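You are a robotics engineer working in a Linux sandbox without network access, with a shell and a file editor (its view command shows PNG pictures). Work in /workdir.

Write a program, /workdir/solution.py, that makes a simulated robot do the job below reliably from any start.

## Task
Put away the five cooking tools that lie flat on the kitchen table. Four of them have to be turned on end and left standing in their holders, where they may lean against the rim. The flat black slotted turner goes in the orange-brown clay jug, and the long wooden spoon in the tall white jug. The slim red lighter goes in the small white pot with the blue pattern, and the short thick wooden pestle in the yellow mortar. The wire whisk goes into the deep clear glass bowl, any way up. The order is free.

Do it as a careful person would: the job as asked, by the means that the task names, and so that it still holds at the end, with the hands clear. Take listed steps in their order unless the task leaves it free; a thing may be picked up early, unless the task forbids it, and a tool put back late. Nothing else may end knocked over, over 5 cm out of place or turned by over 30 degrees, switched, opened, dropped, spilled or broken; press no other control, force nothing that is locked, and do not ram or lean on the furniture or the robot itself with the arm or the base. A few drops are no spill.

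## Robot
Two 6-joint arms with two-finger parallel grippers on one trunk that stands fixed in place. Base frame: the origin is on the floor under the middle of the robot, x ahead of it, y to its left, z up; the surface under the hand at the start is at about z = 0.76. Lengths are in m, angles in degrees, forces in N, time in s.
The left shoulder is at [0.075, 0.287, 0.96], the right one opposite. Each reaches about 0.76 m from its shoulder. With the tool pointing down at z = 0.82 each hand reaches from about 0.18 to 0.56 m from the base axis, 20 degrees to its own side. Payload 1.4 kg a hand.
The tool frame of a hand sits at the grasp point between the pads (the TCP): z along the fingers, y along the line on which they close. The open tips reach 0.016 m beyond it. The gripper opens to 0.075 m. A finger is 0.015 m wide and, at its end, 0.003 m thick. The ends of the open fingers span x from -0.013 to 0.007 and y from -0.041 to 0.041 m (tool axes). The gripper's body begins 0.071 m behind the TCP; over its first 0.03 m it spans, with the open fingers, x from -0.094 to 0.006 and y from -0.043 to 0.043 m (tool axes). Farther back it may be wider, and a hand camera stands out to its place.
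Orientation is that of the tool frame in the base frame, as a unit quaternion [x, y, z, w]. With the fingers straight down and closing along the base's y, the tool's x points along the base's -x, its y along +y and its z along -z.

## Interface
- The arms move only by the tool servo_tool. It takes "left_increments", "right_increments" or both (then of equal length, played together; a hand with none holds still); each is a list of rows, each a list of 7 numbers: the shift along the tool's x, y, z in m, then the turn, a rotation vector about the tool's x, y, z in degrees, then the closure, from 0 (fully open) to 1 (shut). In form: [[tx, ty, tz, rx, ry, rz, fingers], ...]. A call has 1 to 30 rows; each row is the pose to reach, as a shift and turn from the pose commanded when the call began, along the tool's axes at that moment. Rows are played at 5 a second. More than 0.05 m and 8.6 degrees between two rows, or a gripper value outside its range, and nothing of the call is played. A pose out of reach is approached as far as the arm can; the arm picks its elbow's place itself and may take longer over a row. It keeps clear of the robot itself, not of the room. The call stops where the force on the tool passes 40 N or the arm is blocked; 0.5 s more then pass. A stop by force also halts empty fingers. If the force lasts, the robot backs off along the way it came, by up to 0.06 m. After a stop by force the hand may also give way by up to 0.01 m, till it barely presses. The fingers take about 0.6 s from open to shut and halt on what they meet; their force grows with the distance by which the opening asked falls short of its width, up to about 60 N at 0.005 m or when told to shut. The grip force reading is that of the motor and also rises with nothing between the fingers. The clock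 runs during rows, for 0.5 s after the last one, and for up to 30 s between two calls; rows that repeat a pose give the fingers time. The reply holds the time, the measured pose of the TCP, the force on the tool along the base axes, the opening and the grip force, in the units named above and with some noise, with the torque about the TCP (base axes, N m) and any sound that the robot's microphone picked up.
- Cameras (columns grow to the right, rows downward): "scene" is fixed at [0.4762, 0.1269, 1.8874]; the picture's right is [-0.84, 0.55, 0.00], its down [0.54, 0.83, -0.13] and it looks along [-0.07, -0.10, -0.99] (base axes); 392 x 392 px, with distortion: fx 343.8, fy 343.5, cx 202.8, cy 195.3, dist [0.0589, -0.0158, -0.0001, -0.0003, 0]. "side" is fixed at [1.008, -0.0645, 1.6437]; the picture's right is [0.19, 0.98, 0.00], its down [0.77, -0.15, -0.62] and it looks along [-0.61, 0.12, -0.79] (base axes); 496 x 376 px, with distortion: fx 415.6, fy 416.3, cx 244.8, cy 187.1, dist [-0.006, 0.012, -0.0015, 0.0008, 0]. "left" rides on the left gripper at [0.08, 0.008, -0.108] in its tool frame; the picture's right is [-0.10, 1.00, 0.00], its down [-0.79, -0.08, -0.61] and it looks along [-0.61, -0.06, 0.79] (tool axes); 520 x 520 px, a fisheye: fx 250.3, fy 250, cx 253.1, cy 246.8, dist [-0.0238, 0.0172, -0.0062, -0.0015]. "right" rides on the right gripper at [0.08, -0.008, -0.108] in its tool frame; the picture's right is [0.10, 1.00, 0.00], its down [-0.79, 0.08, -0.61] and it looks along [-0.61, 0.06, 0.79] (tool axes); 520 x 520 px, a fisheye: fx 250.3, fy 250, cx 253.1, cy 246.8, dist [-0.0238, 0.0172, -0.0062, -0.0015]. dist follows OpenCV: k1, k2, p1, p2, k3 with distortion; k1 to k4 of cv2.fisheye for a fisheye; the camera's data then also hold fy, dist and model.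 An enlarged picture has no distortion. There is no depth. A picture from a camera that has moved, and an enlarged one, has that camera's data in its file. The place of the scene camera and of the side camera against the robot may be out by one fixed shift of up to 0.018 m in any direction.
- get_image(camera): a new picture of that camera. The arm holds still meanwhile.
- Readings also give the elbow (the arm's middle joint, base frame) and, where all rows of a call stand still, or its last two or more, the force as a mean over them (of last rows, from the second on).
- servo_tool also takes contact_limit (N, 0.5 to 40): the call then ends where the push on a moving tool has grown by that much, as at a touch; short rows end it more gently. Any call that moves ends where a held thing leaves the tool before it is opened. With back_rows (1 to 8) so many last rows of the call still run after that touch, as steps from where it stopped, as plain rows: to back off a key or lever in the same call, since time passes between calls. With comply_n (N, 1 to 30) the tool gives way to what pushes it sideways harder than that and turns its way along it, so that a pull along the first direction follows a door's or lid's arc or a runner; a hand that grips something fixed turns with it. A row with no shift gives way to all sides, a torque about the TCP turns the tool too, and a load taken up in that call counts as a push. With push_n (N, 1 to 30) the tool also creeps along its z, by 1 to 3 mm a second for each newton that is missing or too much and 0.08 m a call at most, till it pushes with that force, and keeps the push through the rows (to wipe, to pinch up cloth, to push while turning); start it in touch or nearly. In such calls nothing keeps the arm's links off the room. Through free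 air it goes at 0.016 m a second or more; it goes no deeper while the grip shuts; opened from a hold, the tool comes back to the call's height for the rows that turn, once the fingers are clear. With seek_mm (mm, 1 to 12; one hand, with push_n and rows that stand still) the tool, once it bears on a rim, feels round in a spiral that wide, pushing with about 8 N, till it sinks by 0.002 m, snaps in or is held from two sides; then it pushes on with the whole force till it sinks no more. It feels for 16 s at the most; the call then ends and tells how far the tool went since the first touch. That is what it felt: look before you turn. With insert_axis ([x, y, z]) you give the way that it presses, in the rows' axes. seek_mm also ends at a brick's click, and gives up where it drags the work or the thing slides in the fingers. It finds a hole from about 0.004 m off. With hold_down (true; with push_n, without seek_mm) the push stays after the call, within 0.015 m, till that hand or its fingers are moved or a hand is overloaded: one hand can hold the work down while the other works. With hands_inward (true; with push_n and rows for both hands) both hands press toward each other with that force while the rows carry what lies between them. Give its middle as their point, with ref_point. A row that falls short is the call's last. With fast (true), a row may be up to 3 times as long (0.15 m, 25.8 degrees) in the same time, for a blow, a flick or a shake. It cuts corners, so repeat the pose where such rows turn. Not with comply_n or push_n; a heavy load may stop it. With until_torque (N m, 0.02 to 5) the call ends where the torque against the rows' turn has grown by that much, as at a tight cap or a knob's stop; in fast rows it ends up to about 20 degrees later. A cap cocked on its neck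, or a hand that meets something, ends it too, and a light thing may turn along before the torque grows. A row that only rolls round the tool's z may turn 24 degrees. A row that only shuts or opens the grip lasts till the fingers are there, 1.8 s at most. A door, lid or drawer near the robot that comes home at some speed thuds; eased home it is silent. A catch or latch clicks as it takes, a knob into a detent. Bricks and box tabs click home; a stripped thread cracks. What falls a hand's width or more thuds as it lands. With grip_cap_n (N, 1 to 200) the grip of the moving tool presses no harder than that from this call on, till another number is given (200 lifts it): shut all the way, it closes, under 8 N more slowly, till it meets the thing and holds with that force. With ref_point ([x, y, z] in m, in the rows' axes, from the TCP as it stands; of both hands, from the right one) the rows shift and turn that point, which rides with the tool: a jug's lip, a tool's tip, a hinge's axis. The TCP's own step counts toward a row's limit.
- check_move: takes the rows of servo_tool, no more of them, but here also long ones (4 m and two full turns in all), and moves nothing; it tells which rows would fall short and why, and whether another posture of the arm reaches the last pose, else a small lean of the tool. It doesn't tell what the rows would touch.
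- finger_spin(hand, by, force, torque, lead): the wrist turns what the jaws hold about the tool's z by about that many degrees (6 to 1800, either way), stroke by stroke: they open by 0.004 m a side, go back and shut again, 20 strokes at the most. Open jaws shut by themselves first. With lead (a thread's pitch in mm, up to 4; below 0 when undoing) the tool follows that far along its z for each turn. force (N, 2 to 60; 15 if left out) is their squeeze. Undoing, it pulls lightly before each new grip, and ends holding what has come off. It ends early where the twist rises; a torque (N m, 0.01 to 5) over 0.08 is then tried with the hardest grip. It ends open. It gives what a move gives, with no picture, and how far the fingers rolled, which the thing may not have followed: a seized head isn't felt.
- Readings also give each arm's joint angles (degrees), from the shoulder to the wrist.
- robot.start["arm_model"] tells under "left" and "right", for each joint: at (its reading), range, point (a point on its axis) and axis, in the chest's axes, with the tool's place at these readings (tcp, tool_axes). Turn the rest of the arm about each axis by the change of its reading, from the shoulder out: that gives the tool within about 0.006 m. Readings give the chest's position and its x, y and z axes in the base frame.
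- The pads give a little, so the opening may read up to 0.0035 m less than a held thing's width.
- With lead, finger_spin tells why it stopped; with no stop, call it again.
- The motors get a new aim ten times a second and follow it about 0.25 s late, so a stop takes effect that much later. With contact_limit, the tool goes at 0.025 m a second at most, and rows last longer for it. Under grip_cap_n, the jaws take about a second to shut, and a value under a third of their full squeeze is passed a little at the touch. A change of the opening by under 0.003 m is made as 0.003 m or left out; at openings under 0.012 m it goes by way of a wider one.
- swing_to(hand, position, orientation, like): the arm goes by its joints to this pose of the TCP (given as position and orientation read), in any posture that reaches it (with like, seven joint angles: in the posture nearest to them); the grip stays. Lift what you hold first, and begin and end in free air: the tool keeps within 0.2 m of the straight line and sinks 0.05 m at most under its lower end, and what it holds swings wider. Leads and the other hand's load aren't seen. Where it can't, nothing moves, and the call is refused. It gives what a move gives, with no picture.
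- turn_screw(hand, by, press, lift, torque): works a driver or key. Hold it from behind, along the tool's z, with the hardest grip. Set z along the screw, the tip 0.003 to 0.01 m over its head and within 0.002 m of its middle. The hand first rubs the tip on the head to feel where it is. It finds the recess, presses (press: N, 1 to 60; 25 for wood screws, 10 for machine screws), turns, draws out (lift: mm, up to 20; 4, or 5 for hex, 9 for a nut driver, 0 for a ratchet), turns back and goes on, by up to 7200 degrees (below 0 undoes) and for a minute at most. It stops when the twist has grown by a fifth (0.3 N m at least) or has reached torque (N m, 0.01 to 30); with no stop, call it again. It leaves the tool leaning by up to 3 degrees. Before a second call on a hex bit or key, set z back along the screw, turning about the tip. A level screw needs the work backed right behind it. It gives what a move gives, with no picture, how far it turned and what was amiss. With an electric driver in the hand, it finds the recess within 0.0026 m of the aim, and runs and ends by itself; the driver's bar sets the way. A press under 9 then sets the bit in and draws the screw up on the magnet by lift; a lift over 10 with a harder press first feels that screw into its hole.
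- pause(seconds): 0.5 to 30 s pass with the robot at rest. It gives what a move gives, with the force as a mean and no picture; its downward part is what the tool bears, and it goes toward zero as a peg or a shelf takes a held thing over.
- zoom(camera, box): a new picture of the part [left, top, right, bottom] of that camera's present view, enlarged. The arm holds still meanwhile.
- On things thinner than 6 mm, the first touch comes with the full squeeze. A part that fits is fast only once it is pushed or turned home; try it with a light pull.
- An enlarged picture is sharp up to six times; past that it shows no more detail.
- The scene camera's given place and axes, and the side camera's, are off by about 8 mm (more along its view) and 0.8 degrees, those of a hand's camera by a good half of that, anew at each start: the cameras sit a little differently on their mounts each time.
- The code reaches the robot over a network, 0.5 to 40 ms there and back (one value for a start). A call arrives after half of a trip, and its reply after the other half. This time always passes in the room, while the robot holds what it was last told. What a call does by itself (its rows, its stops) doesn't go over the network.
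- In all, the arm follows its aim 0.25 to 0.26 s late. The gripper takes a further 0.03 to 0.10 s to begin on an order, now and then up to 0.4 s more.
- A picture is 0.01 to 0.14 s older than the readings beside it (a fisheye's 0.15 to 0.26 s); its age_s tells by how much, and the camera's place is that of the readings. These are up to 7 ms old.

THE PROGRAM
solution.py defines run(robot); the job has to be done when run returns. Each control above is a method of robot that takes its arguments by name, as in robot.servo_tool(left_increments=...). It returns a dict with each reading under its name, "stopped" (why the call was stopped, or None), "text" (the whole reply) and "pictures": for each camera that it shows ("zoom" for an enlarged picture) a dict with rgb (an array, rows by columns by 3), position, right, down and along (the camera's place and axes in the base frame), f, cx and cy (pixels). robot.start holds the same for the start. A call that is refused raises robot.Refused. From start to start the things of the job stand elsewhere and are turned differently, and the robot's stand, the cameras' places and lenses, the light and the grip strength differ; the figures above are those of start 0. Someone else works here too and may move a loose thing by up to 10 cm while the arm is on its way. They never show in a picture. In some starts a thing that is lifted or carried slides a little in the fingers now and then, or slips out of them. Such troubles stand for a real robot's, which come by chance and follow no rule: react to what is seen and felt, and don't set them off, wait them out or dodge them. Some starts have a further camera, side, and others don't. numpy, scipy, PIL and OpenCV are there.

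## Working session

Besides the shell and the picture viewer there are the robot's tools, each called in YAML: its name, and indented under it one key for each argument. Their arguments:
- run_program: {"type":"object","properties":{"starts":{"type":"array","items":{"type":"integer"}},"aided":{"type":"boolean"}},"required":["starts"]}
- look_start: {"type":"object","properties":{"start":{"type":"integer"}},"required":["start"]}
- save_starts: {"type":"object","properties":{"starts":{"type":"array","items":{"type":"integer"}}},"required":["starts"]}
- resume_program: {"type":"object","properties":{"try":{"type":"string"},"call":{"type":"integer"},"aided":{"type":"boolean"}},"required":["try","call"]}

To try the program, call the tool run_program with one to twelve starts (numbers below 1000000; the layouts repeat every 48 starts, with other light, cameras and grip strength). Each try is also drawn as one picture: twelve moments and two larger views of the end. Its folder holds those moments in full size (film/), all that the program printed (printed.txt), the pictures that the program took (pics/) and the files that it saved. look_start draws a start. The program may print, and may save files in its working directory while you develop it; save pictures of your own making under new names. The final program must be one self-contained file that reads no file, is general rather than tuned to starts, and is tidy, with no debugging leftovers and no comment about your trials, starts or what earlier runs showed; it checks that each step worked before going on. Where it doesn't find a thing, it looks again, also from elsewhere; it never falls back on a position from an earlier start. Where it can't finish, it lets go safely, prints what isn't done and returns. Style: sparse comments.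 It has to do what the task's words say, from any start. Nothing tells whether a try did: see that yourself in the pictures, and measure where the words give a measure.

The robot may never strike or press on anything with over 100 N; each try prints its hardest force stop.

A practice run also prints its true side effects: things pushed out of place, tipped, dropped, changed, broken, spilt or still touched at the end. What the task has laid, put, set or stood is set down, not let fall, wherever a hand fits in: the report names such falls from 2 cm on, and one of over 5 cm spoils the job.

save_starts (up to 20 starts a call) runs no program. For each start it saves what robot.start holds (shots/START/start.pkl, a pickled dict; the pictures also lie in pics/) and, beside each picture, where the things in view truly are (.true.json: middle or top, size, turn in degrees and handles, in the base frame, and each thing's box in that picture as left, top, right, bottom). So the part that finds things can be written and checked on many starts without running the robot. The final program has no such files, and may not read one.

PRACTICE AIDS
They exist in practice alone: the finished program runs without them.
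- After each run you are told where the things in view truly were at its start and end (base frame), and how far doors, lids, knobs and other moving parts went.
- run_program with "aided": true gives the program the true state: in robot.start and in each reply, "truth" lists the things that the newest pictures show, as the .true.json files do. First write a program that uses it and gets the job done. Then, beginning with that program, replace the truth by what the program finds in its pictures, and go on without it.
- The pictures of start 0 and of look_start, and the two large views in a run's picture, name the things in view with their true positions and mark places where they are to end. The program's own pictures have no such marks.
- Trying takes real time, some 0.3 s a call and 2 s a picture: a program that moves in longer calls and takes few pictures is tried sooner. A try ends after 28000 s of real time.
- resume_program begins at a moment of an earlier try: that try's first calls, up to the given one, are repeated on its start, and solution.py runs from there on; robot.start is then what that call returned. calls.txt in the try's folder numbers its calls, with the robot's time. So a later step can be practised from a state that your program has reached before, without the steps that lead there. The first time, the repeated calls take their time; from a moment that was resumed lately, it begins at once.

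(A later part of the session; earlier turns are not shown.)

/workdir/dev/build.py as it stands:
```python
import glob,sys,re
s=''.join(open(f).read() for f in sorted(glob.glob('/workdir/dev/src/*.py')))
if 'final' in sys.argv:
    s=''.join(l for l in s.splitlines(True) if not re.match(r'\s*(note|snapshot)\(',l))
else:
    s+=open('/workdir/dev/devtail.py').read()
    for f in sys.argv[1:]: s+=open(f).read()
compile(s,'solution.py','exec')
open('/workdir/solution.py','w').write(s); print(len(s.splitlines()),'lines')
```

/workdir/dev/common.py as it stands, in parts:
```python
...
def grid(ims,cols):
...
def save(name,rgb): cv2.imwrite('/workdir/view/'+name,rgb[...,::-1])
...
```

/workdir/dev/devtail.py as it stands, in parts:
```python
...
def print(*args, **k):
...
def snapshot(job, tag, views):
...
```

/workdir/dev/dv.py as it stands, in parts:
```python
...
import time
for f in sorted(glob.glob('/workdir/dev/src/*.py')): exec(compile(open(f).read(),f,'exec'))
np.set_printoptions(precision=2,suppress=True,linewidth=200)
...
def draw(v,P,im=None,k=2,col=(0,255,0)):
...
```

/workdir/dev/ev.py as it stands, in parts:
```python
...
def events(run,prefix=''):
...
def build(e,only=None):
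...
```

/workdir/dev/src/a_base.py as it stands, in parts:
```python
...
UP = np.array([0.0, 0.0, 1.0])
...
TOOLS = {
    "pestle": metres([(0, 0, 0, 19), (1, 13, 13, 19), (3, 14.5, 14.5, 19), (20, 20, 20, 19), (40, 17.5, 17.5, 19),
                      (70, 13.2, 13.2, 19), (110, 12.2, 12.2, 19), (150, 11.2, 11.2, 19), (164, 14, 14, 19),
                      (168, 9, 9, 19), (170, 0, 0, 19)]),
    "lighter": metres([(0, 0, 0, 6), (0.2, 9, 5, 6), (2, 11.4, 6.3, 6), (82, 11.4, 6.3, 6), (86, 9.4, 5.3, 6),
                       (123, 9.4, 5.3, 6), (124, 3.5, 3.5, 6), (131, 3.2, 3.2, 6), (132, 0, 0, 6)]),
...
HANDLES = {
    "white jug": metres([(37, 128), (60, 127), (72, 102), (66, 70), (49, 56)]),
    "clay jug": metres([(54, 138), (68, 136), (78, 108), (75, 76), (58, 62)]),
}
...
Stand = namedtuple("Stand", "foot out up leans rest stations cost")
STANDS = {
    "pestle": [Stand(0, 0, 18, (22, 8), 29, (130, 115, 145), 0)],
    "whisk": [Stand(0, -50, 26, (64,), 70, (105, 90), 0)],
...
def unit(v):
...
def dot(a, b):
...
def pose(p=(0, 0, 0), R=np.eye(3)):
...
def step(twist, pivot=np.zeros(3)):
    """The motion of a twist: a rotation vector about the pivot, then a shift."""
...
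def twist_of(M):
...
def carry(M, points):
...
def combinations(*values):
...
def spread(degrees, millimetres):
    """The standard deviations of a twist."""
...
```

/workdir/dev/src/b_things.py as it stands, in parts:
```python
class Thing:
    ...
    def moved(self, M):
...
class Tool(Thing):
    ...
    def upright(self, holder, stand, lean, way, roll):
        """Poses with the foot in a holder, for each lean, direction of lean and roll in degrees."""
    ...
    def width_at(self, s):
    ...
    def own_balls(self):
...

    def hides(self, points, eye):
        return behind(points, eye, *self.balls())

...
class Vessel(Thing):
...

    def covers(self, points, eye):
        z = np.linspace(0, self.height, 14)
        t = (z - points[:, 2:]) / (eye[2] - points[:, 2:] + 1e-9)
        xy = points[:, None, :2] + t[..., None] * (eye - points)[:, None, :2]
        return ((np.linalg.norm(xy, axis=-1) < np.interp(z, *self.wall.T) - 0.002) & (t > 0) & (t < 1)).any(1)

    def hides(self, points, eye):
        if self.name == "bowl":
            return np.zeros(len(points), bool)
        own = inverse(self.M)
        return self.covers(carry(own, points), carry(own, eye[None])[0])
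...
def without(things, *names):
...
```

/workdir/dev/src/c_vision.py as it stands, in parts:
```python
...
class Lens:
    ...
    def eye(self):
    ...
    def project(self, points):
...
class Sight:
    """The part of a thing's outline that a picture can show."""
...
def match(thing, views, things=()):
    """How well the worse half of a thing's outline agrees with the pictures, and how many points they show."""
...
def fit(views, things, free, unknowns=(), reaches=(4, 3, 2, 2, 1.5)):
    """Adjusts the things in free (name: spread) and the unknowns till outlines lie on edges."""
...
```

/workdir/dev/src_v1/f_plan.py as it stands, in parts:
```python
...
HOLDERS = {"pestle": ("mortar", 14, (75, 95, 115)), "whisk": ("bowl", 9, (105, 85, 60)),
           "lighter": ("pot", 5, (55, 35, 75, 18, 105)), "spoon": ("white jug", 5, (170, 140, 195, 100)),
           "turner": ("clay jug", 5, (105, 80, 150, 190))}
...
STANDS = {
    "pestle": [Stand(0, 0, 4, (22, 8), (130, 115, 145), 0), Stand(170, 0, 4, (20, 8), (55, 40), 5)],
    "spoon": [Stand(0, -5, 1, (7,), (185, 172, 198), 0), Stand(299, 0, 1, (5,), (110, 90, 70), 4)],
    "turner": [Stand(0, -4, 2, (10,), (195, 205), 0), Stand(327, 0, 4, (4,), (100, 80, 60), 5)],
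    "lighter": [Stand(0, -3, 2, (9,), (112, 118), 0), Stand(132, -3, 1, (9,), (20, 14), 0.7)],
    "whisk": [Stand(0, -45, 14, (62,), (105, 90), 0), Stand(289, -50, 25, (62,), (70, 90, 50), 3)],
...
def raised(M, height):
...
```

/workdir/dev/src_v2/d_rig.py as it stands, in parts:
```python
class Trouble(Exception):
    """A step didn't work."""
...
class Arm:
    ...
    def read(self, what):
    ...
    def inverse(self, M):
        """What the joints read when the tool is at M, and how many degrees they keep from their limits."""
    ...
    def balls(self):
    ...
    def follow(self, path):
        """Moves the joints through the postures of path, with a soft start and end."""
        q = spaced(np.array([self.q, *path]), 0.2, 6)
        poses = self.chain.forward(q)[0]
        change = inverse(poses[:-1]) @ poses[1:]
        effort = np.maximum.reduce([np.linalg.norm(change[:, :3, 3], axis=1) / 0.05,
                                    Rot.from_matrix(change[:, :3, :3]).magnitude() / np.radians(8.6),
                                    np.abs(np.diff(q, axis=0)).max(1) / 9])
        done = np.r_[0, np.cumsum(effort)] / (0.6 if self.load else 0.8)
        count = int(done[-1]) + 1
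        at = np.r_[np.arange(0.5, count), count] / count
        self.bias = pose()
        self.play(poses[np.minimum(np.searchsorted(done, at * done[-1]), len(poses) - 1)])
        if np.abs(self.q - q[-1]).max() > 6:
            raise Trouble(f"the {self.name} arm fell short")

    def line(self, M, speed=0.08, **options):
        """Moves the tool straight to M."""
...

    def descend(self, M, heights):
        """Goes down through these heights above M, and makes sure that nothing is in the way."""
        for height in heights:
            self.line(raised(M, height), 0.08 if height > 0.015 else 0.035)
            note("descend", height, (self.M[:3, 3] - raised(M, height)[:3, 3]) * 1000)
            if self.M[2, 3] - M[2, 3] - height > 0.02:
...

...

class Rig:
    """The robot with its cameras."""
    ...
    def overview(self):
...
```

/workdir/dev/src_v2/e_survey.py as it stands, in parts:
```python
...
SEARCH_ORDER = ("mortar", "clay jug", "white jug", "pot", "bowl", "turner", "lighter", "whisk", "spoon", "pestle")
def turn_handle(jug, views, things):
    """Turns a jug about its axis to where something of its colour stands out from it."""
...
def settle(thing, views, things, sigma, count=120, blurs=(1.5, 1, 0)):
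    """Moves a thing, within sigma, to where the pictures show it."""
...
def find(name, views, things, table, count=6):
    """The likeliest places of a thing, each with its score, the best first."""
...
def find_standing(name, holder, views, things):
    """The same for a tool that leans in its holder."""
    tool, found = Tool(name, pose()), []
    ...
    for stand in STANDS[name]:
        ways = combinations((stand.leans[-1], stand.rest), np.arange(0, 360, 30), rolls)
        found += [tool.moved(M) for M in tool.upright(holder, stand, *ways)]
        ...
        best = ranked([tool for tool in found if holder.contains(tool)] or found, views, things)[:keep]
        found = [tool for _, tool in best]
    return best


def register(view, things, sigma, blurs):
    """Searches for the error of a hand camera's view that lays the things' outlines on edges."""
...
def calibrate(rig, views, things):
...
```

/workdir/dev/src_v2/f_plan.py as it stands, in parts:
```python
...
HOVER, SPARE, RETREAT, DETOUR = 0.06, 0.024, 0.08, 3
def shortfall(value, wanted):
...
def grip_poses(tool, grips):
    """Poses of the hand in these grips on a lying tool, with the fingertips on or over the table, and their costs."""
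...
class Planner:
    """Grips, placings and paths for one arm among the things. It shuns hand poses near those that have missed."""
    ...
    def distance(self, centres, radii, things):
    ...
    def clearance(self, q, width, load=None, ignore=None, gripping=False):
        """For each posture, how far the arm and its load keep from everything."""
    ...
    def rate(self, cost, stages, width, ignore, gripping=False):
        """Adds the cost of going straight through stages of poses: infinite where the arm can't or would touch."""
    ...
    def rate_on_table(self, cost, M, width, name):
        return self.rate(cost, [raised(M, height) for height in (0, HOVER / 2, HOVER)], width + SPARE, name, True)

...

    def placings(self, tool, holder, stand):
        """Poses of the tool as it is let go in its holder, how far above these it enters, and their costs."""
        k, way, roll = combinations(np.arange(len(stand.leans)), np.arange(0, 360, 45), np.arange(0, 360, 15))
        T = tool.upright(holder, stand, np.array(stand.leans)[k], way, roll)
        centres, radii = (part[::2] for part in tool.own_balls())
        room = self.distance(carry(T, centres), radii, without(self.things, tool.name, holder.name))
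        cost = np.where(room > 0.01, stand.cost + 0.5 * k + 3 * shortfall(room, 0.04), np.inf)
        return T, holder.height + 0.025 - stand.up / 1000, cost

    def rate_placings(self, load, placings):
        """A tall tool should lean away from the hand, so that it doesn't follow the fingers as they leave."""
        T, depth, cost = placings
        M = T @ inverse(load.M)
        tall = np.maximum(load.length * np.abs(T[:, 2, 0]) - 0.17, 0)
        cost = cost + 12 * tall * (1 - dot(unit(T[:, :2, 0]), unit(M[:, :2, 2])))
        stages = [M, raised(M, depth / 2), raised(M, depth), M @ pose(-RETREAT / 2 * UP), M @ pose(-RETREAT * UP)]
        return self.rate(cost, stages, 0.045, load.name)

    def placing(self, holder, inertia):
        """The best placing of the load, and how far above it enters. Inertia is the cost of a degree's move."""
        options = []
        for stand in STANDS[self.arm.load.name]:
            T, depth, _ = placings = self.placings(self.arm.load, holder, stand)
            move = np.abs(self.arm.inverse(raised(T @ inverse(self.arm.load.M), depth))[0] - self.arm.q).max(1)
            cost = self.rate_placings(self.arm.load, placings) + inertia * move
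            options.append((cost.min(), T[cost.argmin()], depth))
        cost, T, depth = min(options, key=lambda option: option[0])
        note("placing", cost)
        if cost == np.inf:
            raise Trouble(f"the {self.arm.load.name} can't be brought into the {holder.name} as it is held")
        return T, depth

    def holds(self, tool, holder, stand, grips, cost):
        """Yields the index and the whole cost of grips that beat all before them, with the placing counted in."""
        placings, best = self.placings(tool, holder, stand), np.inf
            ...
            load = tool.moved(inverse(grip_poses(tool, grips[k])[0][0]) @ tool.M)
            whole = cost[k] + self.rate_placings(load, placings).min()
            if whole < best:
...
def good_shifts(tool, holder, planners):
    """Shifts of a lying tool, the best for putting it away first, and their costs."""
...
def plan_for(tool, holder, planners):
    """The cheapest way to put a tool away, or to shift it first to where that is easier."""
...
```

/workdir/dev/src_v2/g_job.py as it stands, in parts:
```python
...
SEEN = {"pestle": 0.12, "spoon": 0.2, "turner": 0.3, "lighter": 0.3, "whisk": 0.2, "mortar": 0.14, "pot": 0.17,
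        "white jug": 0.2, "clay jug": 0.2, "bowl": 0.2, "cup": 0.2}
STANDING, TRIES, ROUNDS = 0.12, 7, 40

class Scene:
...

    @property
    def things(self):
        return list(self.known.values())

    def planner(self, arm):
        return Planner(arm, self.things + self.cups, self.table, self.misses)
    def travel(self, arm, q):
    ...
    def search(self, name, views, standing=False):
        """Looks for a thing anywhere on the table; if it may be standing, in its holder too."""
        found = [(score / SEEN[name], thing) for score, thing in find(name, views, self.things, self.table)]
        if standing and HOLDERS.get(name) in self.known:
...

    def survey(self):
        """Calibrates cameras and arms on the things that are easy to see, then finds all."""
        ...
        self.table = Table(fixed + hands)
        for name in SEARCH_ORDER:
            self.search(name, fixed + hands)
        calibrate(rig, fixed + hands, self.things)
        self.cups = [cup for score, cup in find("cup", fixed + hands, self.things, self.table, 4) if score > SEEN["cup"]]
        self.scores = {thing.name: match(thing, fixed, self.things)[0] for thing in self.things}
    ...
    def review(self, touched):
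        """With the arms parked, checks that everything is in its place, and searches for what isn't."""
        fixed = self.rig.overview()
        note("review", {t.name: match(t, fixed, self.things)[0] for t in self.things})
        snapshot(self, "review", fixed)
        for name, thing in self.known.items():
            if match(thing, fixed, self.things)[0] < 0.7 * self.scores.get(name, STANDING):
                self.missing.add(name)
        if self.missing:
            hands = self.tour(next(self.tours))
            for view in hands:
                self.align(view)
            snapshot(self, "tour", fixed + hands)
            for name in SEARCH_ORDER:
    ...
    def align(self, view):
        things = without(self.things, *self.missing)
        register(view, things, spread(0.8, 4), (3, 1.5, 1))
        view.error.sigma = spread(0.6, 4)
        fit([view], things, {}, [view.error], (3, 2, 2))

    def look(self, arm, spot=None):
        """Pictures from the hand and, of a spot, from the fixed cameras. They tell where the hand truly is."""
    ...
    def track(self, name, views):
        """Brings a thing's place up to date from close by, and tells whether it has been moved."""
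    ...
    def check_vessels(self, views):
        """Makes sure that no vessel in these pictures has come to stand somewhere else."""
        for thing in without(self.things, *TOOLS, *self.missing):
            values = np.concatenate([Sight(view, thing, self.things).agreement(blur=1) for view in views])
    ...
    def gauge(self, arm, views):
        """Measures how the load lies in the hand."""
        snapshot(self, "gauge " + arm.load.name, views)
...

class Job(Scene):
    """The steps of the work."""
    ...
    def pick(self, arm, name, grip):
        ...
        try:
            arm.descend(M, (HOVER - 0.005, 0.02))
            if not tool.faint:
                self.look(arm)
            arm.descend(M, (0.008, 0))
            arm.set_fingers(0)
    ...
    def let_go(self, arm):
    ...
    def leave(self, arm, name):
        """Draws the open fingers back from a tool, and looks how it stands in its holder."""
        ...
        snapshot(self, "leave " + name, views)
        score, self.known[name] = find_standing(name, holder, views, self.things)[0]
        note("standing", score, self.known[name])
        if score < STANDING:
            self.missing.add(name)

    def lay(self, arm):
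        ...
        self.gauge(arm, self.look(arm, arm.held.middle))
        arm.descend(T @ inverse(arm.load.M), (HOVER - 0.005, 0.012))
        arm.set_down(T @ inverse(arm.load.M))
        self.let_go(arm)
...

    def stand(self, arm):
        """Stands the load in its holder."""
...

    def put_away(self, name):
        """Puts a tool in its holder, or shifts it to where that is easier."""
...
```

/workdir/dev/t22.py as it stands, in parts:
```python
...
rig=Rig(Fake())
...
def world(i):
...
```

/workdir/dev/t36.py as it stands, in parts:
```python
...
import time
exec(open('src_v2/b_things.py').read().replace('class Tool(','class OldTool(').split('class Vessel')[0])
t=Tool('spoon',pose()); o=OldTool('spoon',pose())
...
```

```bash
cd /workdir/dev; python3 - <<'E'
def edit(p,*pairs):
    s=open(p).read()
    for a,b in pairs:
        assert s.count(a)==1,(p,a,s.count(a))
        s=s.replace(a,b)
    open(p,'w').write(s)
open('edit.py','w').write('''def edit(p,*pairs):
    p='/workdir/dev/src/'+p; s=open(p).read()
    for a,b in pairs:
        if isinstance(a,tuple):
            assert s.count(a[0])==1,(p,a[0],s.count(a[0]))
            i=s.index(a[0]); j=s.index(a[1],i) if a[1] else len(s); s=s[:i]+b+s[j:]
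        else:
            assert s.count(a)==1,(p,a,s.count(a))
            s=s.replace(a,b)
    open(p,'w').write(s)
''')
E
python3 - <<'E'
import sys; sys.path.insert(0,'/workdir/dev')
from edit import edit
edit('d_rig.py',
('''        if np.abs(self.q - q[-1]).max() > 6:
''','''        if np.any(np.abs(twist_of(inverse(self.reading) @ poses[-1])) > spread(10, 40)):
'''),
(('    def descend(self, M, heights):','class Rig:'),'''    def descend(self, poses):
        """Goes down through these poses, and makes sure that nothing is in the way."""
        for M in poses:
            self.line(M, 0.08 if self.M[2, 3] - M[2, 3] > 0.02 else 0.035)
            note("descend", M[2, 3], (self.M[:3, 3] - M[:3, 3]) * 1000)
            if self.M[2, 3] - M[2, 3] > 0.02:
                raise Trouble(f"something is in the way of the {self.name} arm")

    def set_down(self, M):
        """Lowers the load to M, and a little farther if it doesn't bear there yet."""
        self.descend(raised(M, [0.012]))
        for goal in raised(M, [0, -0.006, -0.012]):
            self.descend([goal])
            lag = self.M[2, 3] - goal[2, 3]
            if lag > 0.004:
                return self.line(raised(self.M, lag / 2))


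'''))
edit('f_plan.py',
(('    def placings(self, tool, holder, stand):','    def holds('),'''    def placings(self, tool, holder, stand):
        """Paths of the tool into its holder, and their costs. To spare reach, it may enter tipped toward the arm."""
        k, way, roll, tipped = combinations(np.arange(len(stand.leans)), np.arange(0, 360, 45), np.arange(0, 360, 15), (0, 1))
        depth, bottom = holder.height + 0.025 - stand.up / 1000, holder.M[:3, 3]
        heights = np.r_[depth, np.linspace(depth - 0.01, 0.025, 2 + int((depth - 0.035) / 0.05)), 0]
        tips = np.outer(np.maximum(heights - 0.025, 0), 2.2 * tipped)[..., None] * unit(np.cross(bottom - self.arm.chain.base, UP))
        T = tool.upright(holder, stand, np.array(stand.leans)[k], way, roll)
        paths = raised(step(np.concatenate([tips, 0 * tips], -1), bottom) @ T, heights[:, None])
        centres, radii = (part[::2] for part in tool.own_balls())
        room = self.distance(carry(paths[[0, -1]], centres), radii, without(self.things, tool.name, holder.name)).min(0)
        return paths, np.where(room > 0.01, stand.cost + 0.5 * k + 0.4 * tipped + 3 * shortfall(room, 0.04), np.inf)

    def rate_placings(self, load, paths, cost):
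        """A tall tool should lean away from the hand, so that it doesn't follow the fingers as they leave."""
        along, (entry, midway, M) = paths[-1, :, :3, 0], paths[[0, 2, -1]] @ inverse(load.M)
        tall = np.maximum(load.length * np.abs(along[:, 2]) - 0.17, 0)
        cost = cost + 12 * tall * (1 - dot(unit(along[:, :2]), unit(M[:, :2, 2])))
        return self.rate(cost, [M, midway, entry, M @ pose(-RETREAT / 2 * UP), M @ pose(-RETREAT * UP)], 0.045, load.name)

    def placing(self, holder, inertia):
        """The best path of the load into its holder. Inertia is the cost of a degree's move to its beginning."""
        load, options = self.arm.load, []
        for stand in STANDS[load.name]:
            paths, cost = self.placings(load, holder, stand)
            move = np.abs(self.arm.inverse(paths[0] @ inverse(load.M))[0] - self.arm.q).max(1)
            cost = self.rate_placings(load, paths, cost) + inertia * move
            options.append((cost.min(), paths[:, cost.argmin()]))
        cost, path = min(options, key=lambda option: option[0])
        note("placing", cost, path[0, :3, 0], path[-1, :3, 0])
        if cost == np.inf:
            raise Trouble(f"the {load.name} can't be brought into the {holder.name} as it is held")
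        return path

'''),
('self.rate_placings(load, placings).min()','self.rate_placings(load, *placings).min()'),
('[raised(M, height) for height in (0, HOVER / 2, HOVER)]','raised(M, [[0], [HOVER / 2], [HOVER]])'),
)
E
cat > t24.py <<'E'
from t22 import *
def note(*a): pass
import dv; dv.note=note
class FT:
    def __init__(s,W): s.x=min(W['turner'].balls()[0][:,0].min(),W['spoon'].balls()[0][:,0].min(),W['pestle'].balls()[0][:,0].min())-0.02
    def inset(s,p): return np.minimum(p[...,0]-s.x,0.46-p[...,1])
    def bare(s,p): return s.inset(p)
if __name__=='__main__':
  order=[[n for n in HOLDERS if n[0]==c][0] for c in sys.argv[2]]
  for i in (range(int(sys.argv[1]),48,2) if len(sys.argv[1])==1 else range(48) if sys.argv[1]=='all' else map(int,sys.argv[1].split(','))):
    W=world(i); O={}; t0=time.time(); tb=FT(W)
    for n in order:
        o=''
        for rep in range(3):
            Ps=[Planner(a,list(W.values()),tb,[]) for a in rig.arms]; holder=W[HOLDERS[n]]
            p=plan_for(W[n],holder,Ps)
            if p.arm is None or p.cost==np.inf: o+=f' {n[:3]} NONE'; break
            P=Ps[p.arm.name=='right']; G=grip_poses(W[n],p.grip)[0][0]
            room=P.clearance(p.arm.inverse(G[None])[0],W[n].width_at(p.grip[0])+SPARE,None,n,True)[0]
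            o+=f' {n[0].upper()}{p.arm.name[0]}{p.cost:.1f}'+(f'({room*1000:.0f})' if room<0.012 else '')+('>' if p.stand is None else '' if p.stand.foot==0 else '^')
            load=W[n].moved(inverse(G)@W[n].M)
            if p.stand is None:
                sh,c=good_shifts(W[n],holder,Ps); c=P.rate_on_table(c,sh@G,0.024,n); W[n]=W[n].moved(sh[c.argmin()]@W[n].M); continue
            pl=P.placings(W[n],holder,p.stand); c=P.rate_placings(load,*pl); k=c.argmin(); path=pl[0][:,k]
            q,m=p.arm.inverse(path@inverse(load.M)); room=P.clearance(q,0.045,None,n).min()
            o+=('t' if k%2 else '')+(f'[{room*1000:.0f},m{m.min():.0f}]' if room<0.014 or m.min()<6 else '')
            W[n]=W[n].moved(path[-1]); W[n]=W[n].moved(W[n].upright(holder,p.stand,[p.stand.rest],[np.degrees(np.arctan2(*(path[-1,1::-1,0]*(-1 if p.stand.foot else 1))))],[0])[0]) if n in('spoon','lighter') else W[n]; break
        O[n]=o
    print(f'{i:2d}',''.join(O[n] for n in sorted(O)),flush=True)
E
export OMP_NUM_THREADS=1; (python3 t24.py all pwlst > /tmp/a0 2>&1 &); time python3 t24.py all pwstl > /tmp/a1 2>&1; sleep 20; paste -d'\n' /tmp/a0 /tmp/a1
```

```text
 0  Ll5.7> Ll0.7 Pr3.3t Sr0.1 Tl0.1 Wl0.3
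 0  Ll9.6> Ll0.8 Pr3.3t Sr0.0 Tl0.1 Wl0.3
 1  Ll8.7^t Pr4.2t[35,m4] Sr0.5t Tl0.6t Wl1.8t
 1  Ll15.8> Ll0.7 Pr4.2t[35,m4] Sr0.4t Tl0.6t Wl1.8t
 2  Ll6.3> Ll0.7 Pr3.0 Sr0.1 Tl0.1 Wl0.9
 2  Ll10.9(8)^ Pr3.0 Sr0.1 Tl0.1 Wl0.9
 3  Ll6.6^ Pr1.3 Sr0.1 Tl0.2 Wl1.2t
 3  Ll9.0(9)> Ll0.7 Pr1.3 Sr0.1 Tl0.2 Wl1.2t
 4  Ll4.4> Ll0.7 Pr3.2 Sr0.1 Tl0.1 Wl0.4
 4  Ll8.2^ Pr3.2 Sr0.1 Tl0.1 Wl0.4
 5  Ll7.7> Ll0.7 Pr2.7 Sr0.1 Tl0.1 Wl1.1
 5  Ll12.6> Ll0.8 Pr2.7 Sr0.1 Tl0.1 Wl1.1
 6  Lr7.7(11)> Ll0.7 Pr4.8> Pr0.1 Sr0.4 Tl0.2 Wl0.9
 6  Ll11.0(8)^ Pr4.8> Pr0.1 Sr0.4 Tl0.2 Wl0.9
 7  Ll6.0(10)^ Pr3.1 Sr0.9t Tl0.3[13,m12] Wl2.9
 7  Ll9.4(7)^[11,m12] Pr3.1 Sr0.9t Tl0.2 Wl2.9
 8  Ll8.5> Ll0.7 Pr2.7 Sr0.2 Tl0.5 Wl1.1
 8  Lr13.9(7)> Lr0.8 Pr2.7 Sr0.1 Tl0.5 Wl1.1
 9  Lr9.5(7) Pr4.8(11) Sr0.1 Tl0.5[14,m12] Wl1.8t
 9  Ll19.5(5)^ Pr4.8(11) Sr0.1 Tl0.5[14,m12] Wl1.8t
10  Ll6.7> Ll0.8 Pr2.7t Sr0.5t Tl0.5t Wl1.6
10  Ll9.8(8)^ Pr2.7t Sr0.5t Tl0.5t Wl1.6
11  Ll6.0(10)^ Pr3.1t Sr0.4 Tl1.1[11,m10] Wl2.5[13,m13]
11  Ll9.4(7)^[11,m21] Pr3.1t Sr0.0 Tl0.6 Wl2.5[13,m13]
12  Ll9.9(12)^[11,m25] Pr2.8 Sr1.1t Tl0.5t Wl3.6[12,m12]
12  Ll16.1^ Pr2.8 Sr1.1t Tl0.5t Wl3.6[12,m12]
13  Lr4.0 Pr2.7 Sr0.5 Tl0.4 Wl2.6[13,m8]
13  Lr9.3(4) Pr2.7 Sr0.5 Tl0.4 Wl2.6[13,m8]
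14  Ll6.2(10)^ Pr3.1t Sr0.5t Tl0.2 Wl1.1
14  Ll11.4(5)^[14,m24] Pr3.1t Sr0.5t Tl0.2 Wl1.1
15  Ll4.7> Ll0.7 Pr2.7 Sr0.1 Tl0.1 Wl0.7
15  Ll8.6(9)> Ll0.7 Pr2.7 Sr0.1 Tl0.1 Wl0.7
16  Ll7.7> Ll0.8 Pr2.7 Sr0.7t Tl0.4 Wl2.7[13,m12]
16  Ll12.9> Ll0.8 Pr2.7 Sr0.6t Tl0.4 Wl2.7[13,m12]
17  Lr8.9(10) Pr2.5 Sr0.2 Tl0.0 Wl1.4
17  Lr10.7(7) Pr2.5 Sr0.2 Tl0.1 Wl1.4
18  Ll8.2(8)^[13,m24] Pr3.5t Sr0.7 Tl1.5t[11,m21] Wl2.3[13,m14]
18  Lr12.5(8)> Ll0.7 Pr3.5t Sr0.4 Tl0.7[13,m9] Wl2.3[13,m14]
19  Ll9.5> Ll0.8 Pr2.4 Sr0.1 Tl0.1 Wl0.5
19  Ll10.3(7)^ Pr2.4 Sr0.1 Tl0.1 Wl0.5
20  Ll7.2(7)^ Pr4.8> Pr0.1 Sr0.4 Tl0.3 Wl5.5[6,m9]
20  Ll8.1(7)^ Pr4.8> Pr0.1 Sr0.0 Tl0.6t Wl5.5[6,m9]
21  Ll5.0^ Pr3.3 Sr0.2 Tl0.4 Wl0.4
21  Ll9.5^ Pr3.3 Sr0.1 Tl0.4 Wl0.4
22  Ll8.0^t Pr3.1t Sr0.1 Tl0.4 Wl1.0
22  Lr12.0(8)> Lr0.7 Pr3.1t Sr0.0 Tl0.4 Wl1.0
23  Ll8.3> Ll0.7 Pr3.2t Sr0.3 Tl0.1 Wl0.9
23  Ll13.9(6)> Ll0.9 Pr3.2t Sr0.0 Tl0.1 Wl0.9
24  Ll8.6> Ll0.7 Pr3.0 Sr0.1 Tl0.1 Wl0.2
24  Ll12.9(8)> Ll0.8 Pr3.0 Sr0.0 Tl0.1 Wl0.2
25  Ll5.0> Ll0.8 Pr2.7 Sr0.0 Tl0.3 Wl0.5
25  Ll8.4^ Pr2.7 Sr0.0 Tl0.3 Wl0.5
26  Ll7.8> Ll0.7 Pr3.0 Sr0.3 Tl0.3 Wl0.8
26  Ll12.5> Ll0.8 Pr3.0 Sr0.1 Tl0.3 Wl0.8
27  Ll5.0> Ll0.7 Pr3.0 Sr0.1 Tl0.0 Wl1.3
27  Ll13.1(5)^t[7,m11] Pr3.0 Sr0.1 Tl0.0 Wl1.3
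28  Ll7.3^ Pr2.7 Sr0.5t Tl0.6t Wl1.4
28  Ll9.5(11)^t Pr2.7 Sr0.5 Tl1.3t[11,m18] Wl1.4
29  Ll5.3> Ll0.8 Pr2.7 Sr0.1 Tl0.1 Wl0.9
29  Ll11.8(4)^ Pr2.7 Sr0.0 Tl0.1[12,m16] Wl0.9
30  Ll6.2> Ll0.8 Pr2.4 Sr0.5t Tl0.2 Wl1.4t
30  Ll10.8(12)> Ll0.8 Pr2.4 Sr0.5t Tl0.2 Wl1.4t
31  Ll7.0^t Pr2.7 Sr0.2 Tl0.4 Wl0.9
31  Ll12.0(4)^ Pr2.7 Sr0.1 Tl0.4 Wl0.9
32  Ll7.9> Ll0.7 Pr2.7 Sr0.5t Tl0.0 Wl1.5t
32  Lr9.5(5)[13,m17] Pr2.7 Sr0.5t Tl0.0 Wl1.5t
33  Ll8.8> Ll0.7 Pr2.7 Sr0.2 Tl0.5[10,m15] Wl0.7
33  Ll10.8(11)> Ll0.9 Pr2.7 Sr0.2 Tl0.5[10,m15] Wl0.7
34  Lr7.5(10)[10,m14] Pr2.7 Sr0.0 Tl0.4[14,m12] Wl0.9
34  Ll11.1(9)^t[13,m12] Pr2.7 Sr0.0 Tl0.4[14,m12] Wl0.9
35  Ll4.6^ Pr3.3 Sr0.4 Tl0.3 Wl1.8
35  Ll8.4^ Pr3.3 Sr0.3 Tl1.2 Wl1.8
36  Ll4.7> Ll0.7 Pr2.7 Sr0.0 Tl0.2 Wl0.6
36  Ll12.5(4)> Ll0.7 Pr2.7 Sr0.0 Tl0.2 Wl0.6
37  Lr7.6> Lr0.9 Pr2.7 Sr0.1 Tl0.4 Wl1.1
37  Ll12.7(9)> Ll0.8 Pr2.7 Sr0.1 Tl0.4 Wl1.1
38  Ll7.2^ Pr2.8 Sr0.7t Tl0.4 Wl0.8
38  Ll8.8(4)^ Pr2.8 Sr0.5t Tl0.4 Wl0.8
39  Ll8.3> Ll0.7 Pr4.3t Sr0.1 Tl0.5[12,m18] Wl3.3t[13,m8]
39  Ll12.8(11)> Ll0.8 Pr4.3t Sr0.1 Tl0.5[12,m18] Wl3.3t[13,m8]
40  Lr12.1(4)[12,m16] Pr2.7 Sr1.4t Tl0.4t Wl3.9t[13,m5]
40  Lr12.1(4)[12,m12] Pr2.7 Sr1.1t Tl0.4t Wl3.9t[13,m5]
41  Ll5.4> Ll0.7 Pr0.7 Sr0.0 Tl0.1 Wl0.4
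41  Ll10.3> Ll0.7 Pr0.7 Sr0.0 Tl0.1 Wl0.4
42  Ll11.0> Ll0.7 Pr3.6t Sr0.2 Tl0.2 Wl5.6[6,m7]
42  Lr23.3(11)> Lr0.8 Pr3.6t Sr0.1 Tl0.2 Wl5.6[6,m7]
43  Lr7.0 Pr2.7 Sr0.8t Tl0.3 Wl2.1t
43  Lr9.8(7) Pr2.7 Sr0.8t Tl0.3 Wl2.1t
44  Ll7.9(9)> Ll0.8 Pr2.9 Sr0.6t Tl0.0 Wl0.4
44  Ll9.2(6)> Ll0.8 Pr2.9 Sr0.5t Tl0.0 Wl0.4
45  Lr4.0 Pr4.6t[40,m6] Sr1.2 Tl0.5t Wl1.1t
45  Lr8.7(3) Pr4.6t[40,m6] Sr1.2 Tl0.5t Wl1.1t
46  Ll5.3(10)^ Pr3.3t Sr0.5t Tl0.5 Wl1.2
46  Ll9.0(11)^[11,m15] Pr3.3t Sr0.5 Tl0.7[11,m14] Wl1.2
47  Ll7.9> Ll0.9 Pr2.9 Sr0.1 Tl0.4 Wl5.4[6,m9]
47  Ll10.1(7)^ Pr2.9 Sr0.1 Tl0.4 Wl5.4[6,m9]
real	3m54.083s
user	3m49.640s
sys	0m1.697s
```

```bash
cd /workdir/dev; python3 - <<'E'
from edit import edit
edit('a_base.py',('Stand(0, 0, 18, (22, 8), 29, (130, 115, 145), 0)','Stand(0, 4, 18, (22, 8), 29, (130, 115, 145), 0)'))
edit('g_job.py',
('STANDING, TRIES, ROUNDS = 0.12, 7, 40','STANDING, TRIES, ROUNDS = 0.14, 7, 40'),
('''    def planner(self, arm):''','''    @property
    def sure(self):
        return without(self.things, *self.missing)

    def planner(self, arm):'''),
(('''        found = [(score / SEEN[name], thing) for score, thing in find(''','''    def survey(self):'''),
'''        found = [(score / SEEN[name], thing) for score, thing in find(name, views, self.sure, self.table)]
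        if standing and HOLDERS[name] not in self.missing:
            score, tool = find_standing(name, self.known[HOLDERS[name]], views, self.sure)
            note("standing", score, tool)
            found.append((min(score / STANDING, 1.3), tool))
        score, thing = max(found, key=lambda pair: pair[0], default=(0, None))
        note("search", name, [s for s, _ in found], thing)
        if score > 1:
            self.known[name] = thing
            self.missing.discard(name)
            if name in HANDLES:
                turn_handle(thing, views, self.sure)

'''),
('''        for name in SEARCH_ORDER:
            self.search(name, fixed + hands)
        calibrate(rig, fixed + hands, self.things)
''','''        self.known, self.missing = {}, set(SEARCH_ORDER)
        for name in SEARCH_ORDER:
            self.search(name, fixed + hands)
        for view in hands:
            register(view, self.things, spread(1, 4), (3, 1.5, 1))
        calibrate(rig, fixed + hands, self.things)
'''),
(('''        fixed = self.rig.overview()
        note("review"''','''        if self.missing:'''),'''        fixed = self.rig.overview()
        snapshot(self, "review", fixed)
        for name in set(self.known) - set(self.scores) - self.missing:
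            if not self.known[name].lying:
                score, self.known[name] = find_standing(name, self.known[HOLDERS[name]], fixed, self.sure)
                note("stood", score, self.known[name])
        note("review", {t.name: match(t, fixed, self.things)[0] for t in self.things})
        for name, thing in self.known.items():
            if match(thing, fixed, self.things)[0] < 0.7 * self.scores.get(name, 2 * STANDING):
                self.missing.add(name)
'''),
('''        things = without(self.things, *self.missing)
        register(view, things, spread(0.8, 4), (3, 1.5, 1))
        view.error.sigma = spread(0.6, 4)
        fit([view], things, {}, [view.error], (3, 2, 2))''','''        register(view, self.sure, spread(0.8, 4), (3, 1.5, 1))
        view.error.sigma = spread(0.6, 4)
        fit([view], self.sure, {}, [view.error], (3, 2, 2))'''),
('without(self.things, *TOOLS, *self.missing)','without(self.sure, *TOOLS)'),
(('''        """Measures how the load lies in the hand."""''','class Job(Scene):'),'''        """Measures how the load lies in the hand. It takes clear signs to count as having slid."""
        snapshot(self, "gauge " + arm.load.name, views)
        firm, slid = arm.held, arm.held
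        for tool, sigma in ((firm, spread((3, 1, 1), (1.5, 2, 2))), (slid, spread((5, 8, 1), (10, 2, 2)))):
            tool.centre = inverse(arm.load.M)[:3, 3]
            settle(tool, views, self.things, sigma, 500, (2.5, 1.5, 1, 0))
        tool = slid if match(slid, views, self.things)[0] > 1.2 * match(firm, views, self.things)[0] + 0.02 else firm
        note("gauge", match(firm, views, self.things)[0], match(slid, views, self.things), twist_of(inverse(arm.M @ arm.load.M @ pose(tool.centre)) @ tool.M @ pose(tool.centre)) * np.r_[[57.3] * 3, [1000] * 3], tool.moved(tool.M))
        arm.load = tool.moved(inverse(arm.M) @ tool.M)


'''),
('arm.descend(M, (HOVER - 0.005, 0.02))','arm.descend(raised(M, [HOVER - 0.005, 0.02]))'),
('arm.descend(M, (0.008, 0))','arm.descend(raised(M, [0.008, 0]))'),
('''        score, self.known[name] = find_standing(name, holder, views, self.things)[0]
        note("standing", score, self.known[name])
        if score < STANDING:
            self.missing.add(name)
''','''        score, self.known[name] = find_standing(name, holder, views, self.things)
        note("left", score, self.known[name])
'''),
('''        arm.descend(T @ inverse(arm.load.M), (HOVER - 0.005, 0.012))
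''','''        arm.descend(raised(T @ inverse(arm.load.M), [HOVER - 0.005]))
'''),
(('''    def stand(self, arm):''','''    def put_away(self, name):'''),'''    def aim(self, arm, holder):
        """Brings the load above its holder, and gives its path into it."""
        for attempt in range(5):
            path = self.planner(arm).placing(self.known[holder], 0.05 if attempt else 0.003)
            above = path[0] @ inverse(arm.load.M)
            if attempt and np.all(np.abs(twist_of(inverse(arm.M) @ above)) < spread(12, 35)):
                arm.line(above)
                return path
            self.travel(arm, arm.inverse(above)[0])
            views = self.look(arm, self.known[holder].middle)
            self.track(holder, views)
            self.gauge(arm, views)
        raise Trouble(f"the {arm.load.name} doesn't come to rest above the {holder}")

    def stand(self, arm):
        """Stands the load in its holder."""
        name, holder = arm.load.name, HOLDERS[arm.load.name]
        path = self.aim(arm, holder)
        try:
            arm.descend(path[1:-1] @ inverse(arm.load.M))
            views = self.look(arm, self.known[holder].middle)
            self.check_vessels(views)
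            self.gauge(arm, views)
            arm.set_down(path[-1] @ inverse(arm.load.M))
        except Trouble:
            self.misses.append(path[-1] @ inverse(arm.load.M))
            for M in path[::-1] @ inverse(arm.load.M):
                if arm.grasping and M[2, 3] > arm.M[2, 3]:
                    arm.line(M)
            raise
        self.let_go(arm)
        self.leave(arm, name)

'''),
)
edit('e_survey.py',('''    """The same for a tool that leans in its holder."""''','''    """The likeliest pose of a tool that leans in its holder, with its score."""'''),
('''        found = [tool for _, tool in best]
    return best
''','''        found = [tool for _, tool in best]
    return best[0]
'''))
E
cat > t38.py <<'E'
# find_standing on review events: with and without side
from ev import *
import sys
for r in sys.argv[1:]:
    seen=set()
    for e in events(r,'review'):
        V,T,tb=build(e); K={t.name:t for t in T}
        for n in HOLDERS:
            if n in K and n not in seen and not K[n].lying and e['truth'][n]['centre'][2]>0.8:
                seen.add(n); o=f'{r[-3:]} {n:8s}'
                for W in (V,V[:6]):
                    t0=time.time(); s,t=find_standing(n,K[HOLDERS[n]],W,T)
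                    o+=f" | {s:.2f} m{match(t,W,T)[0]:.2f} err {((t.middle-e['truth'][n]['centre'])*1000).round()} {time.time()-t0:.0f}s"
                print(o,flush=True)
    e=events(r,'review')[0]; V,T,tb=build(e); K={t.name:t for t in T}
    print('empty',*[f"{n[:3]} {find_standing(n,K[HOLDERS[n]],V,T)[0]:.2f} {find_standing(n,K[HOLDERS[n]],V[:6],T)[0]:.2f}" for n in HOLDERS],flush=True)
E
export OMP_NUM_THREADS=1; (python3 t38.py 009_start192 009_start198 > /tmp/a0 2>&1 &); python3 t38.py 009_start201 009_start204; sleep 15; cat /tmp/a0
```

```text
201 pestle   | 0.25 m0.25 err [  1.   3. -10.] 1s | 0.33 m0.33 err [-4. 47. 10.] 0s
201 lighter  | 0.31 m0.35 err [ 4. -5. -1.] 3s | 0.44 m0.44 err [ 5. -4.  1.] 2s
201 spoon    | 0.37 m0.37 err [ 4.  6. -4.] 1s | 0.32 m0.32 err [-2. -4. 11.] 1s
empty pes 0.14 0.06 whi 0.13 0.06 lig 0.09 0.12 spo 0.10 0.10 tur 0.08 0.12
204 pestle   | 0.33 m0.45 err [-1. -2.  1.] 1s | 0.27 m0.36 err [-0. -5. -4.] 1s
204 whisk    | 0.43 m0.43 err [ 1.  1. -7.] 1s | 0.45 m0.45 err [  0. -10.   7.] 1s
204 lighter  | 0.56 m0.56 err [16.  2. 14.] 3s | 0.54 m0.54 err [-6. -2.  5.] 2s
204 turner   | 0.24 m0.50 err [-10.   5.  -8.] 1s | 0.13 m0.24 err [15. 28. -1.] 1s
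empty pes 0.04 0.02 whi 0.04 0.04 lig 0.10 0.14 spo 0.14 0.12 tur 0.06 0.10
192 pestle   | 0.16 m0.16 err [-8. 13. 13.] 1s | 0.35 m0.35 err [-16.  33.  13.] 1s
192 whisk    | 0.47 m0.47 err [-4. 11. -5.] 1s | 0.55 m0.55 err [-3.  4. -1.] 1s
192 lighter  | 0.45 m0.47 err [-2.  3. -9.] 3s | 0.59 m0.59 err [ 2. 22.  1.] 2s
192 spoon    | 0.37 m0.37 err [2. 3. 1.] 2s | 0.32 m0.32 err [-1.  6. 11.] 1s
192 turner   | 0.20 m0.27 err [-2.  3.  5.] 2s | 0.50 m0.50 err [-3.  5. 11.] 1s
empty pes 0.07 0.04 whi 0.09 0.03 lig 0.09 0.15 spo 0.10 0.14 tur 0.08 0.24
198 pestle   | 0.27 m0.27 err [-22.  55.   2.] 1s | 0.40 m0.40 err [-9.  9.  3.] 1s
198 whisk    | 0.37 m0.37 err [-6.  2. -8.] 1s | 0.43 m0.43 err [-12.   2.   4.] 1s
198 lighter  | 0.43 m0.46 err [-6.  4. -7.] 3s | 0.42 m0.44 err [-10.   4.   3.] 2s
198 spoon    | 0.33 m0.39 err [-3. -0. -5.] 2s | 0.34 m0.34 err [-46.  12.  10.] 1s
198 turner   | 0.19 m0.29 err [-3.  2. 12.] 2s | 0.48 m0.48 err [-17.   8.  18.] 1s
empty pes 0.08 0.08 whi 0.09 0.05 lig 0.09 0.15 spo 0.15 0.17 tur 0.08 0.12
```

```bash
cd /workdir/dev; cat > t39.py <<'E'
from ev import *
ims=[]
for r,k in (('009_start192',177),('009_start198',171),('009_start201',106)):
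    e=[e for e in events(r,'review') if e['k']==k][0]; V,T,tb=build(e); K={t.name:t for t in T}; m=K['mortar']
    s,t=find_standing('pestle',m,V,T); print(e['truth']['pestle'],m.M[:3,3],t.M[:3,3],t.M[:3,0])
    for v in sorted(V[:6],key=lambda v:np.linalg.norm(v.project(m.middle)-v.c))[:1]+sorted(V[6:],key=lambda v:np.linalg.norm(v.project(m.middle)-v.c))[:1]:
        im=draw(v,Sight(v,t,T).points,k=3); u=(v.project(m.middle)*3).astype(int); im=np.pad(im,((220,220),(220,220),(0,0)))[u[1]:u[1]+440,u[0]:u[0]+440]; ims.append(im)
save('c.png',grid(ims[::2]+ims[1::2],3))
E
export OMP_NUM_THREADS=1; python3 t39.py
```

```text
{'name': 'pestle', 'centre': [0.711, -0.291, 0.849], 'size': [0.038, 0.038, 0.17], 'yaw': 122.0, 'tilt': 41, 'foot_top_z': [0.769, 0.93]} [ 0.68 -0.26  0.76] [ 0.69 -0.27  0.78] [ 0.33 -0.2   0.92]
{'name': 'pestle', 'centre': [0.56, -0.349, 0.857], 'size': [0.038, 0.038, 0.17], 'yaw': 131.0, 'tilt': 30, 'foot_top_z': [0.77, 0.944]} [ 0.55 -0.3   0.76] [ 0.54 -0.31  0.77] [-0.24 -0.    0.97]
{'name': 'pestle', 'centre': [0.714, -0.295, 0.858], 'size': [0.038, 0.038, 0.17], 'yaw': 79.0, 'tilt': 28, 'foot_top_z': [0.771, 0.944]} [ 0.71 -0.25  0.76] [ 0.72 -0.27  0.76] [ 0.08 -0.43  0.9 ]
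```

View /workdir/view/c.png

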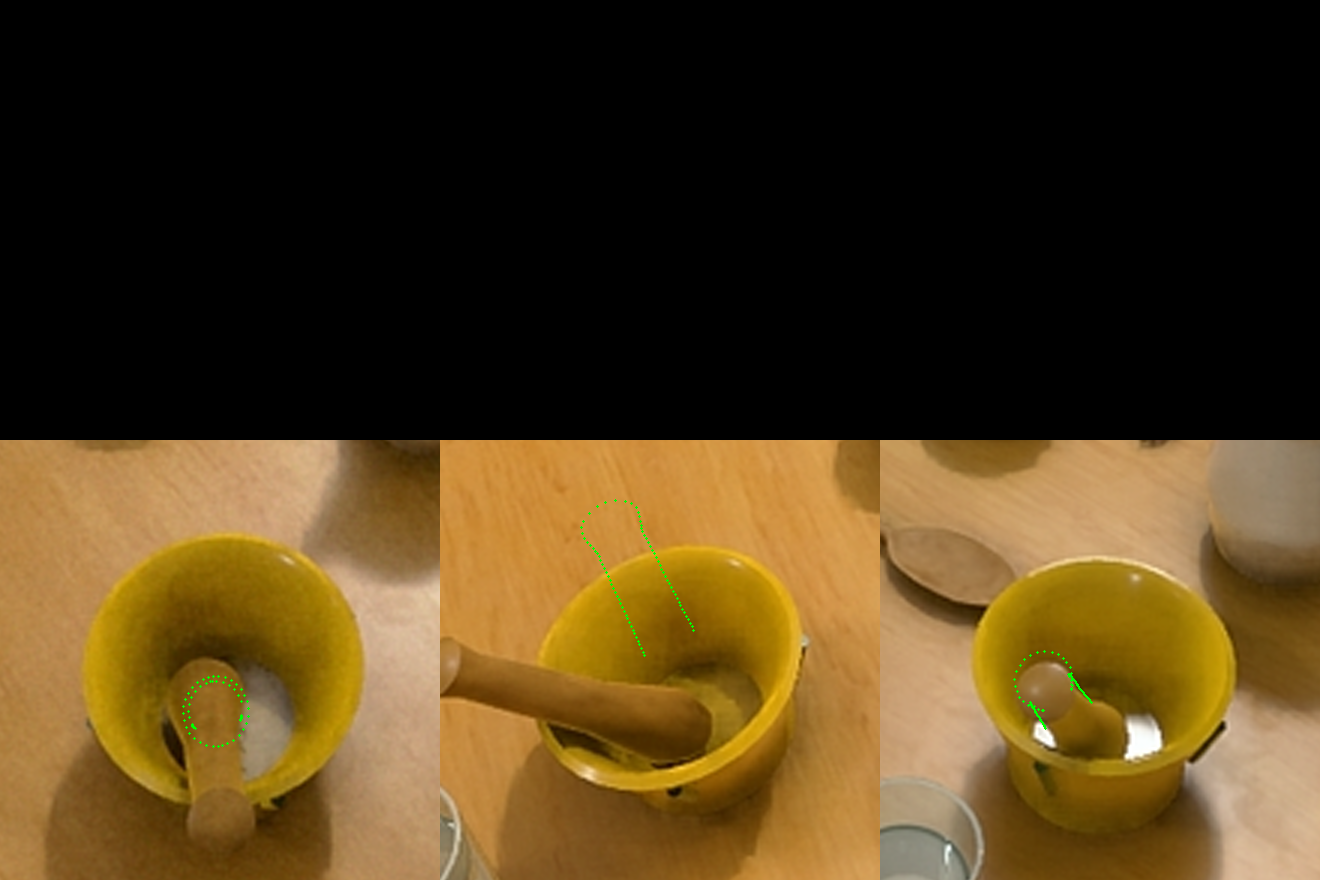

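```bash
cd /workdir/dev; python3 - <<'E'
from edit import edit
edit('b_things.py',
(('    def covers(self, points, eye):','    def hides(self, points, eye):\n        if self.name == "bowl"'),'''    def covers(self, points, eye):
        """Which points the wall hides. Nothing shows in the dark of the clay jug."""
        z = np.linspace(0, self.height, 14)
        t = (z - points[:, 2:]) / (eye[2] - points[:, 2:] + 1e-9)
        xy = points[:, None, :2] + t[..., None] * (eye - points)[:, None, :2]
        within = np.linalg.norm(xy, axis=-1) < np.interp(z, *self.wall.T) - 0.002
        inside = np.hypot(*points.T[:2]) < np.interp(points[:, 2], *self.wall.T, right=0) - 0.005
        return ((within != (inside & (self.name != "clay jug"))[:, None]) & (t > 0) & (t < 1)).any(1)

'''))
edit('e_survey.py',('(stand.leans[-1], stand.rest), np.arange(0, 360, 30), rolls','(stand.leans[-1], stand.rest, stand.rest + 8), np.arange(0, 360, 24), rolls'))
edit('g_job.py',
(('''        for name in set(self.known) - set(self.scores) - self.missing:''','''        if self.missing:'''),'''        note("review", {t.name: match(t, fixed, self.things)[0] for t in self.things})
        for name, thing in self.known.items():
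            if name in self.scores and match(thing, fixed, self.things)[0] < 0.7 * self.scores[name]:
                self.missing.add(name)
        for name in set(self.known) - set(self.scores) - self.missing:
            self.missing.add(name)
            self.search(name, fixed, True)
'''))
E
export OMP_NUM_THREADS=1; (python3 t38.py 009_start192 009_start198 > /tmp/a0 2>&1 &); python3 t38.py 009_start201 009_start204; sleep 25; cat /tmp/a0
```

```text
201 pestle   | 0.30 m0.33 err [ 2. -1. -1.] 2s | 0.44 m0.44 err [  2.  -7. -11.] 1s
201 lighter  | 0.33 m0.33 err [ 7. -3. -6.] 6s | 0.46 m0.46 err [ 2.  6. -2.] 4s
201 spoon    | 0.44 m0.44 err [ 7. -0. -4.] 3s | 0.40 m0.40 err [ 3. -2.  5.] 2s
empty pes 0.09 0.06 whi 0.09 0.05 lig 0.09 0.15 spo 0.14 0.12 tur 0.06 0.11
204 pestle   | 0.29 m0.42 err [-2. -2. -0.] 2s | 0.31 m0.40 err [-2. -2. -4.] 1s
204 whisk    | 0.43 m0.43 err [ 1.  1. -7.] 2s | 0.44 m0.44 err [-0. -9.  7.] 1s
204 lighter  | 0.52 m0.52 err [-12.  -1.   4.] 9s | 0.51 m0.51 err [-12.  -1.   9.] 6s
204 turner   | 0.15 m0.26 err [ -9.   4. -11.] 3s | 0.13 m0.23 err [ 8. 42. -6.] 2s
empty pes 0.08 0.04 whi 0.07 0.07 lig 0.12 0.14 spo 0.12 0.18 tur 0.07 0.22
192 pestle   | 0.50 m0.50 err [ 1.  4. -2.] 2s | 0.41 m0.41 err [  2.  -1. -12.] 1s
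192 whisk    | 0.45 m0.45 err [-4.  7.  0.] 2s | 0.57 m0.57 err [-2.  0. 11.] 1s
192 lighter  | 0.51 m0.51 err [ -3.   5. -11.] 7s | 0.55 m0.55 err [ 1. 11.  4.] 5s
192 spoon    | 0.33 m0.33 err [ 8.  4. 12.] 4s | 0.33 m0.33 err [9. 2. 7.] 3s
192 turner   | 0.25 m0.34 err [-5.  7.  5.] 3s | 0.49 m0.49 err [-3.  6. 15.] 2s
empty pes 0.04 0.06 whi 0.09 0.05 lig 0.10 0.16 spo 0.06 0.15 tur 0.11 0.19
198 pestle   | 0.44 m0.44 err [-6.  3. -3.] 2s | 0.45 m0.45 err [-8.  5.  2.] 1s
198 whisk    | 0.41 m0.41 err [-8.  3. -7.] 2s | 0.45 m0.45 err [ -4.   4. -13.] 1s
198 lighter  | 0.38 m0.42 err [-6.  3. -5.] 7s | 0.34 m0.43 err [-20.  -2.   3.] 5s
198 spoon    | 0.30 m0.34 err [-5.  4.  3.] 3s | 0.45 m0.45 err [-25.  10.  16.] 2s
198 turner   | 0.23 m0.24 err [-5. -2. 12.] 3s | 0.40 m0.40 err [-11.   5.  11.] 2s
empty pes 0.05 0.06 whi 0.06 0.08 lig 0.07 0.12 spo 0.11 0.20 tur 0.07 0.10
```

```bash
cd /workdir/dev; python3 build.py
```

```text
1683 lines
```

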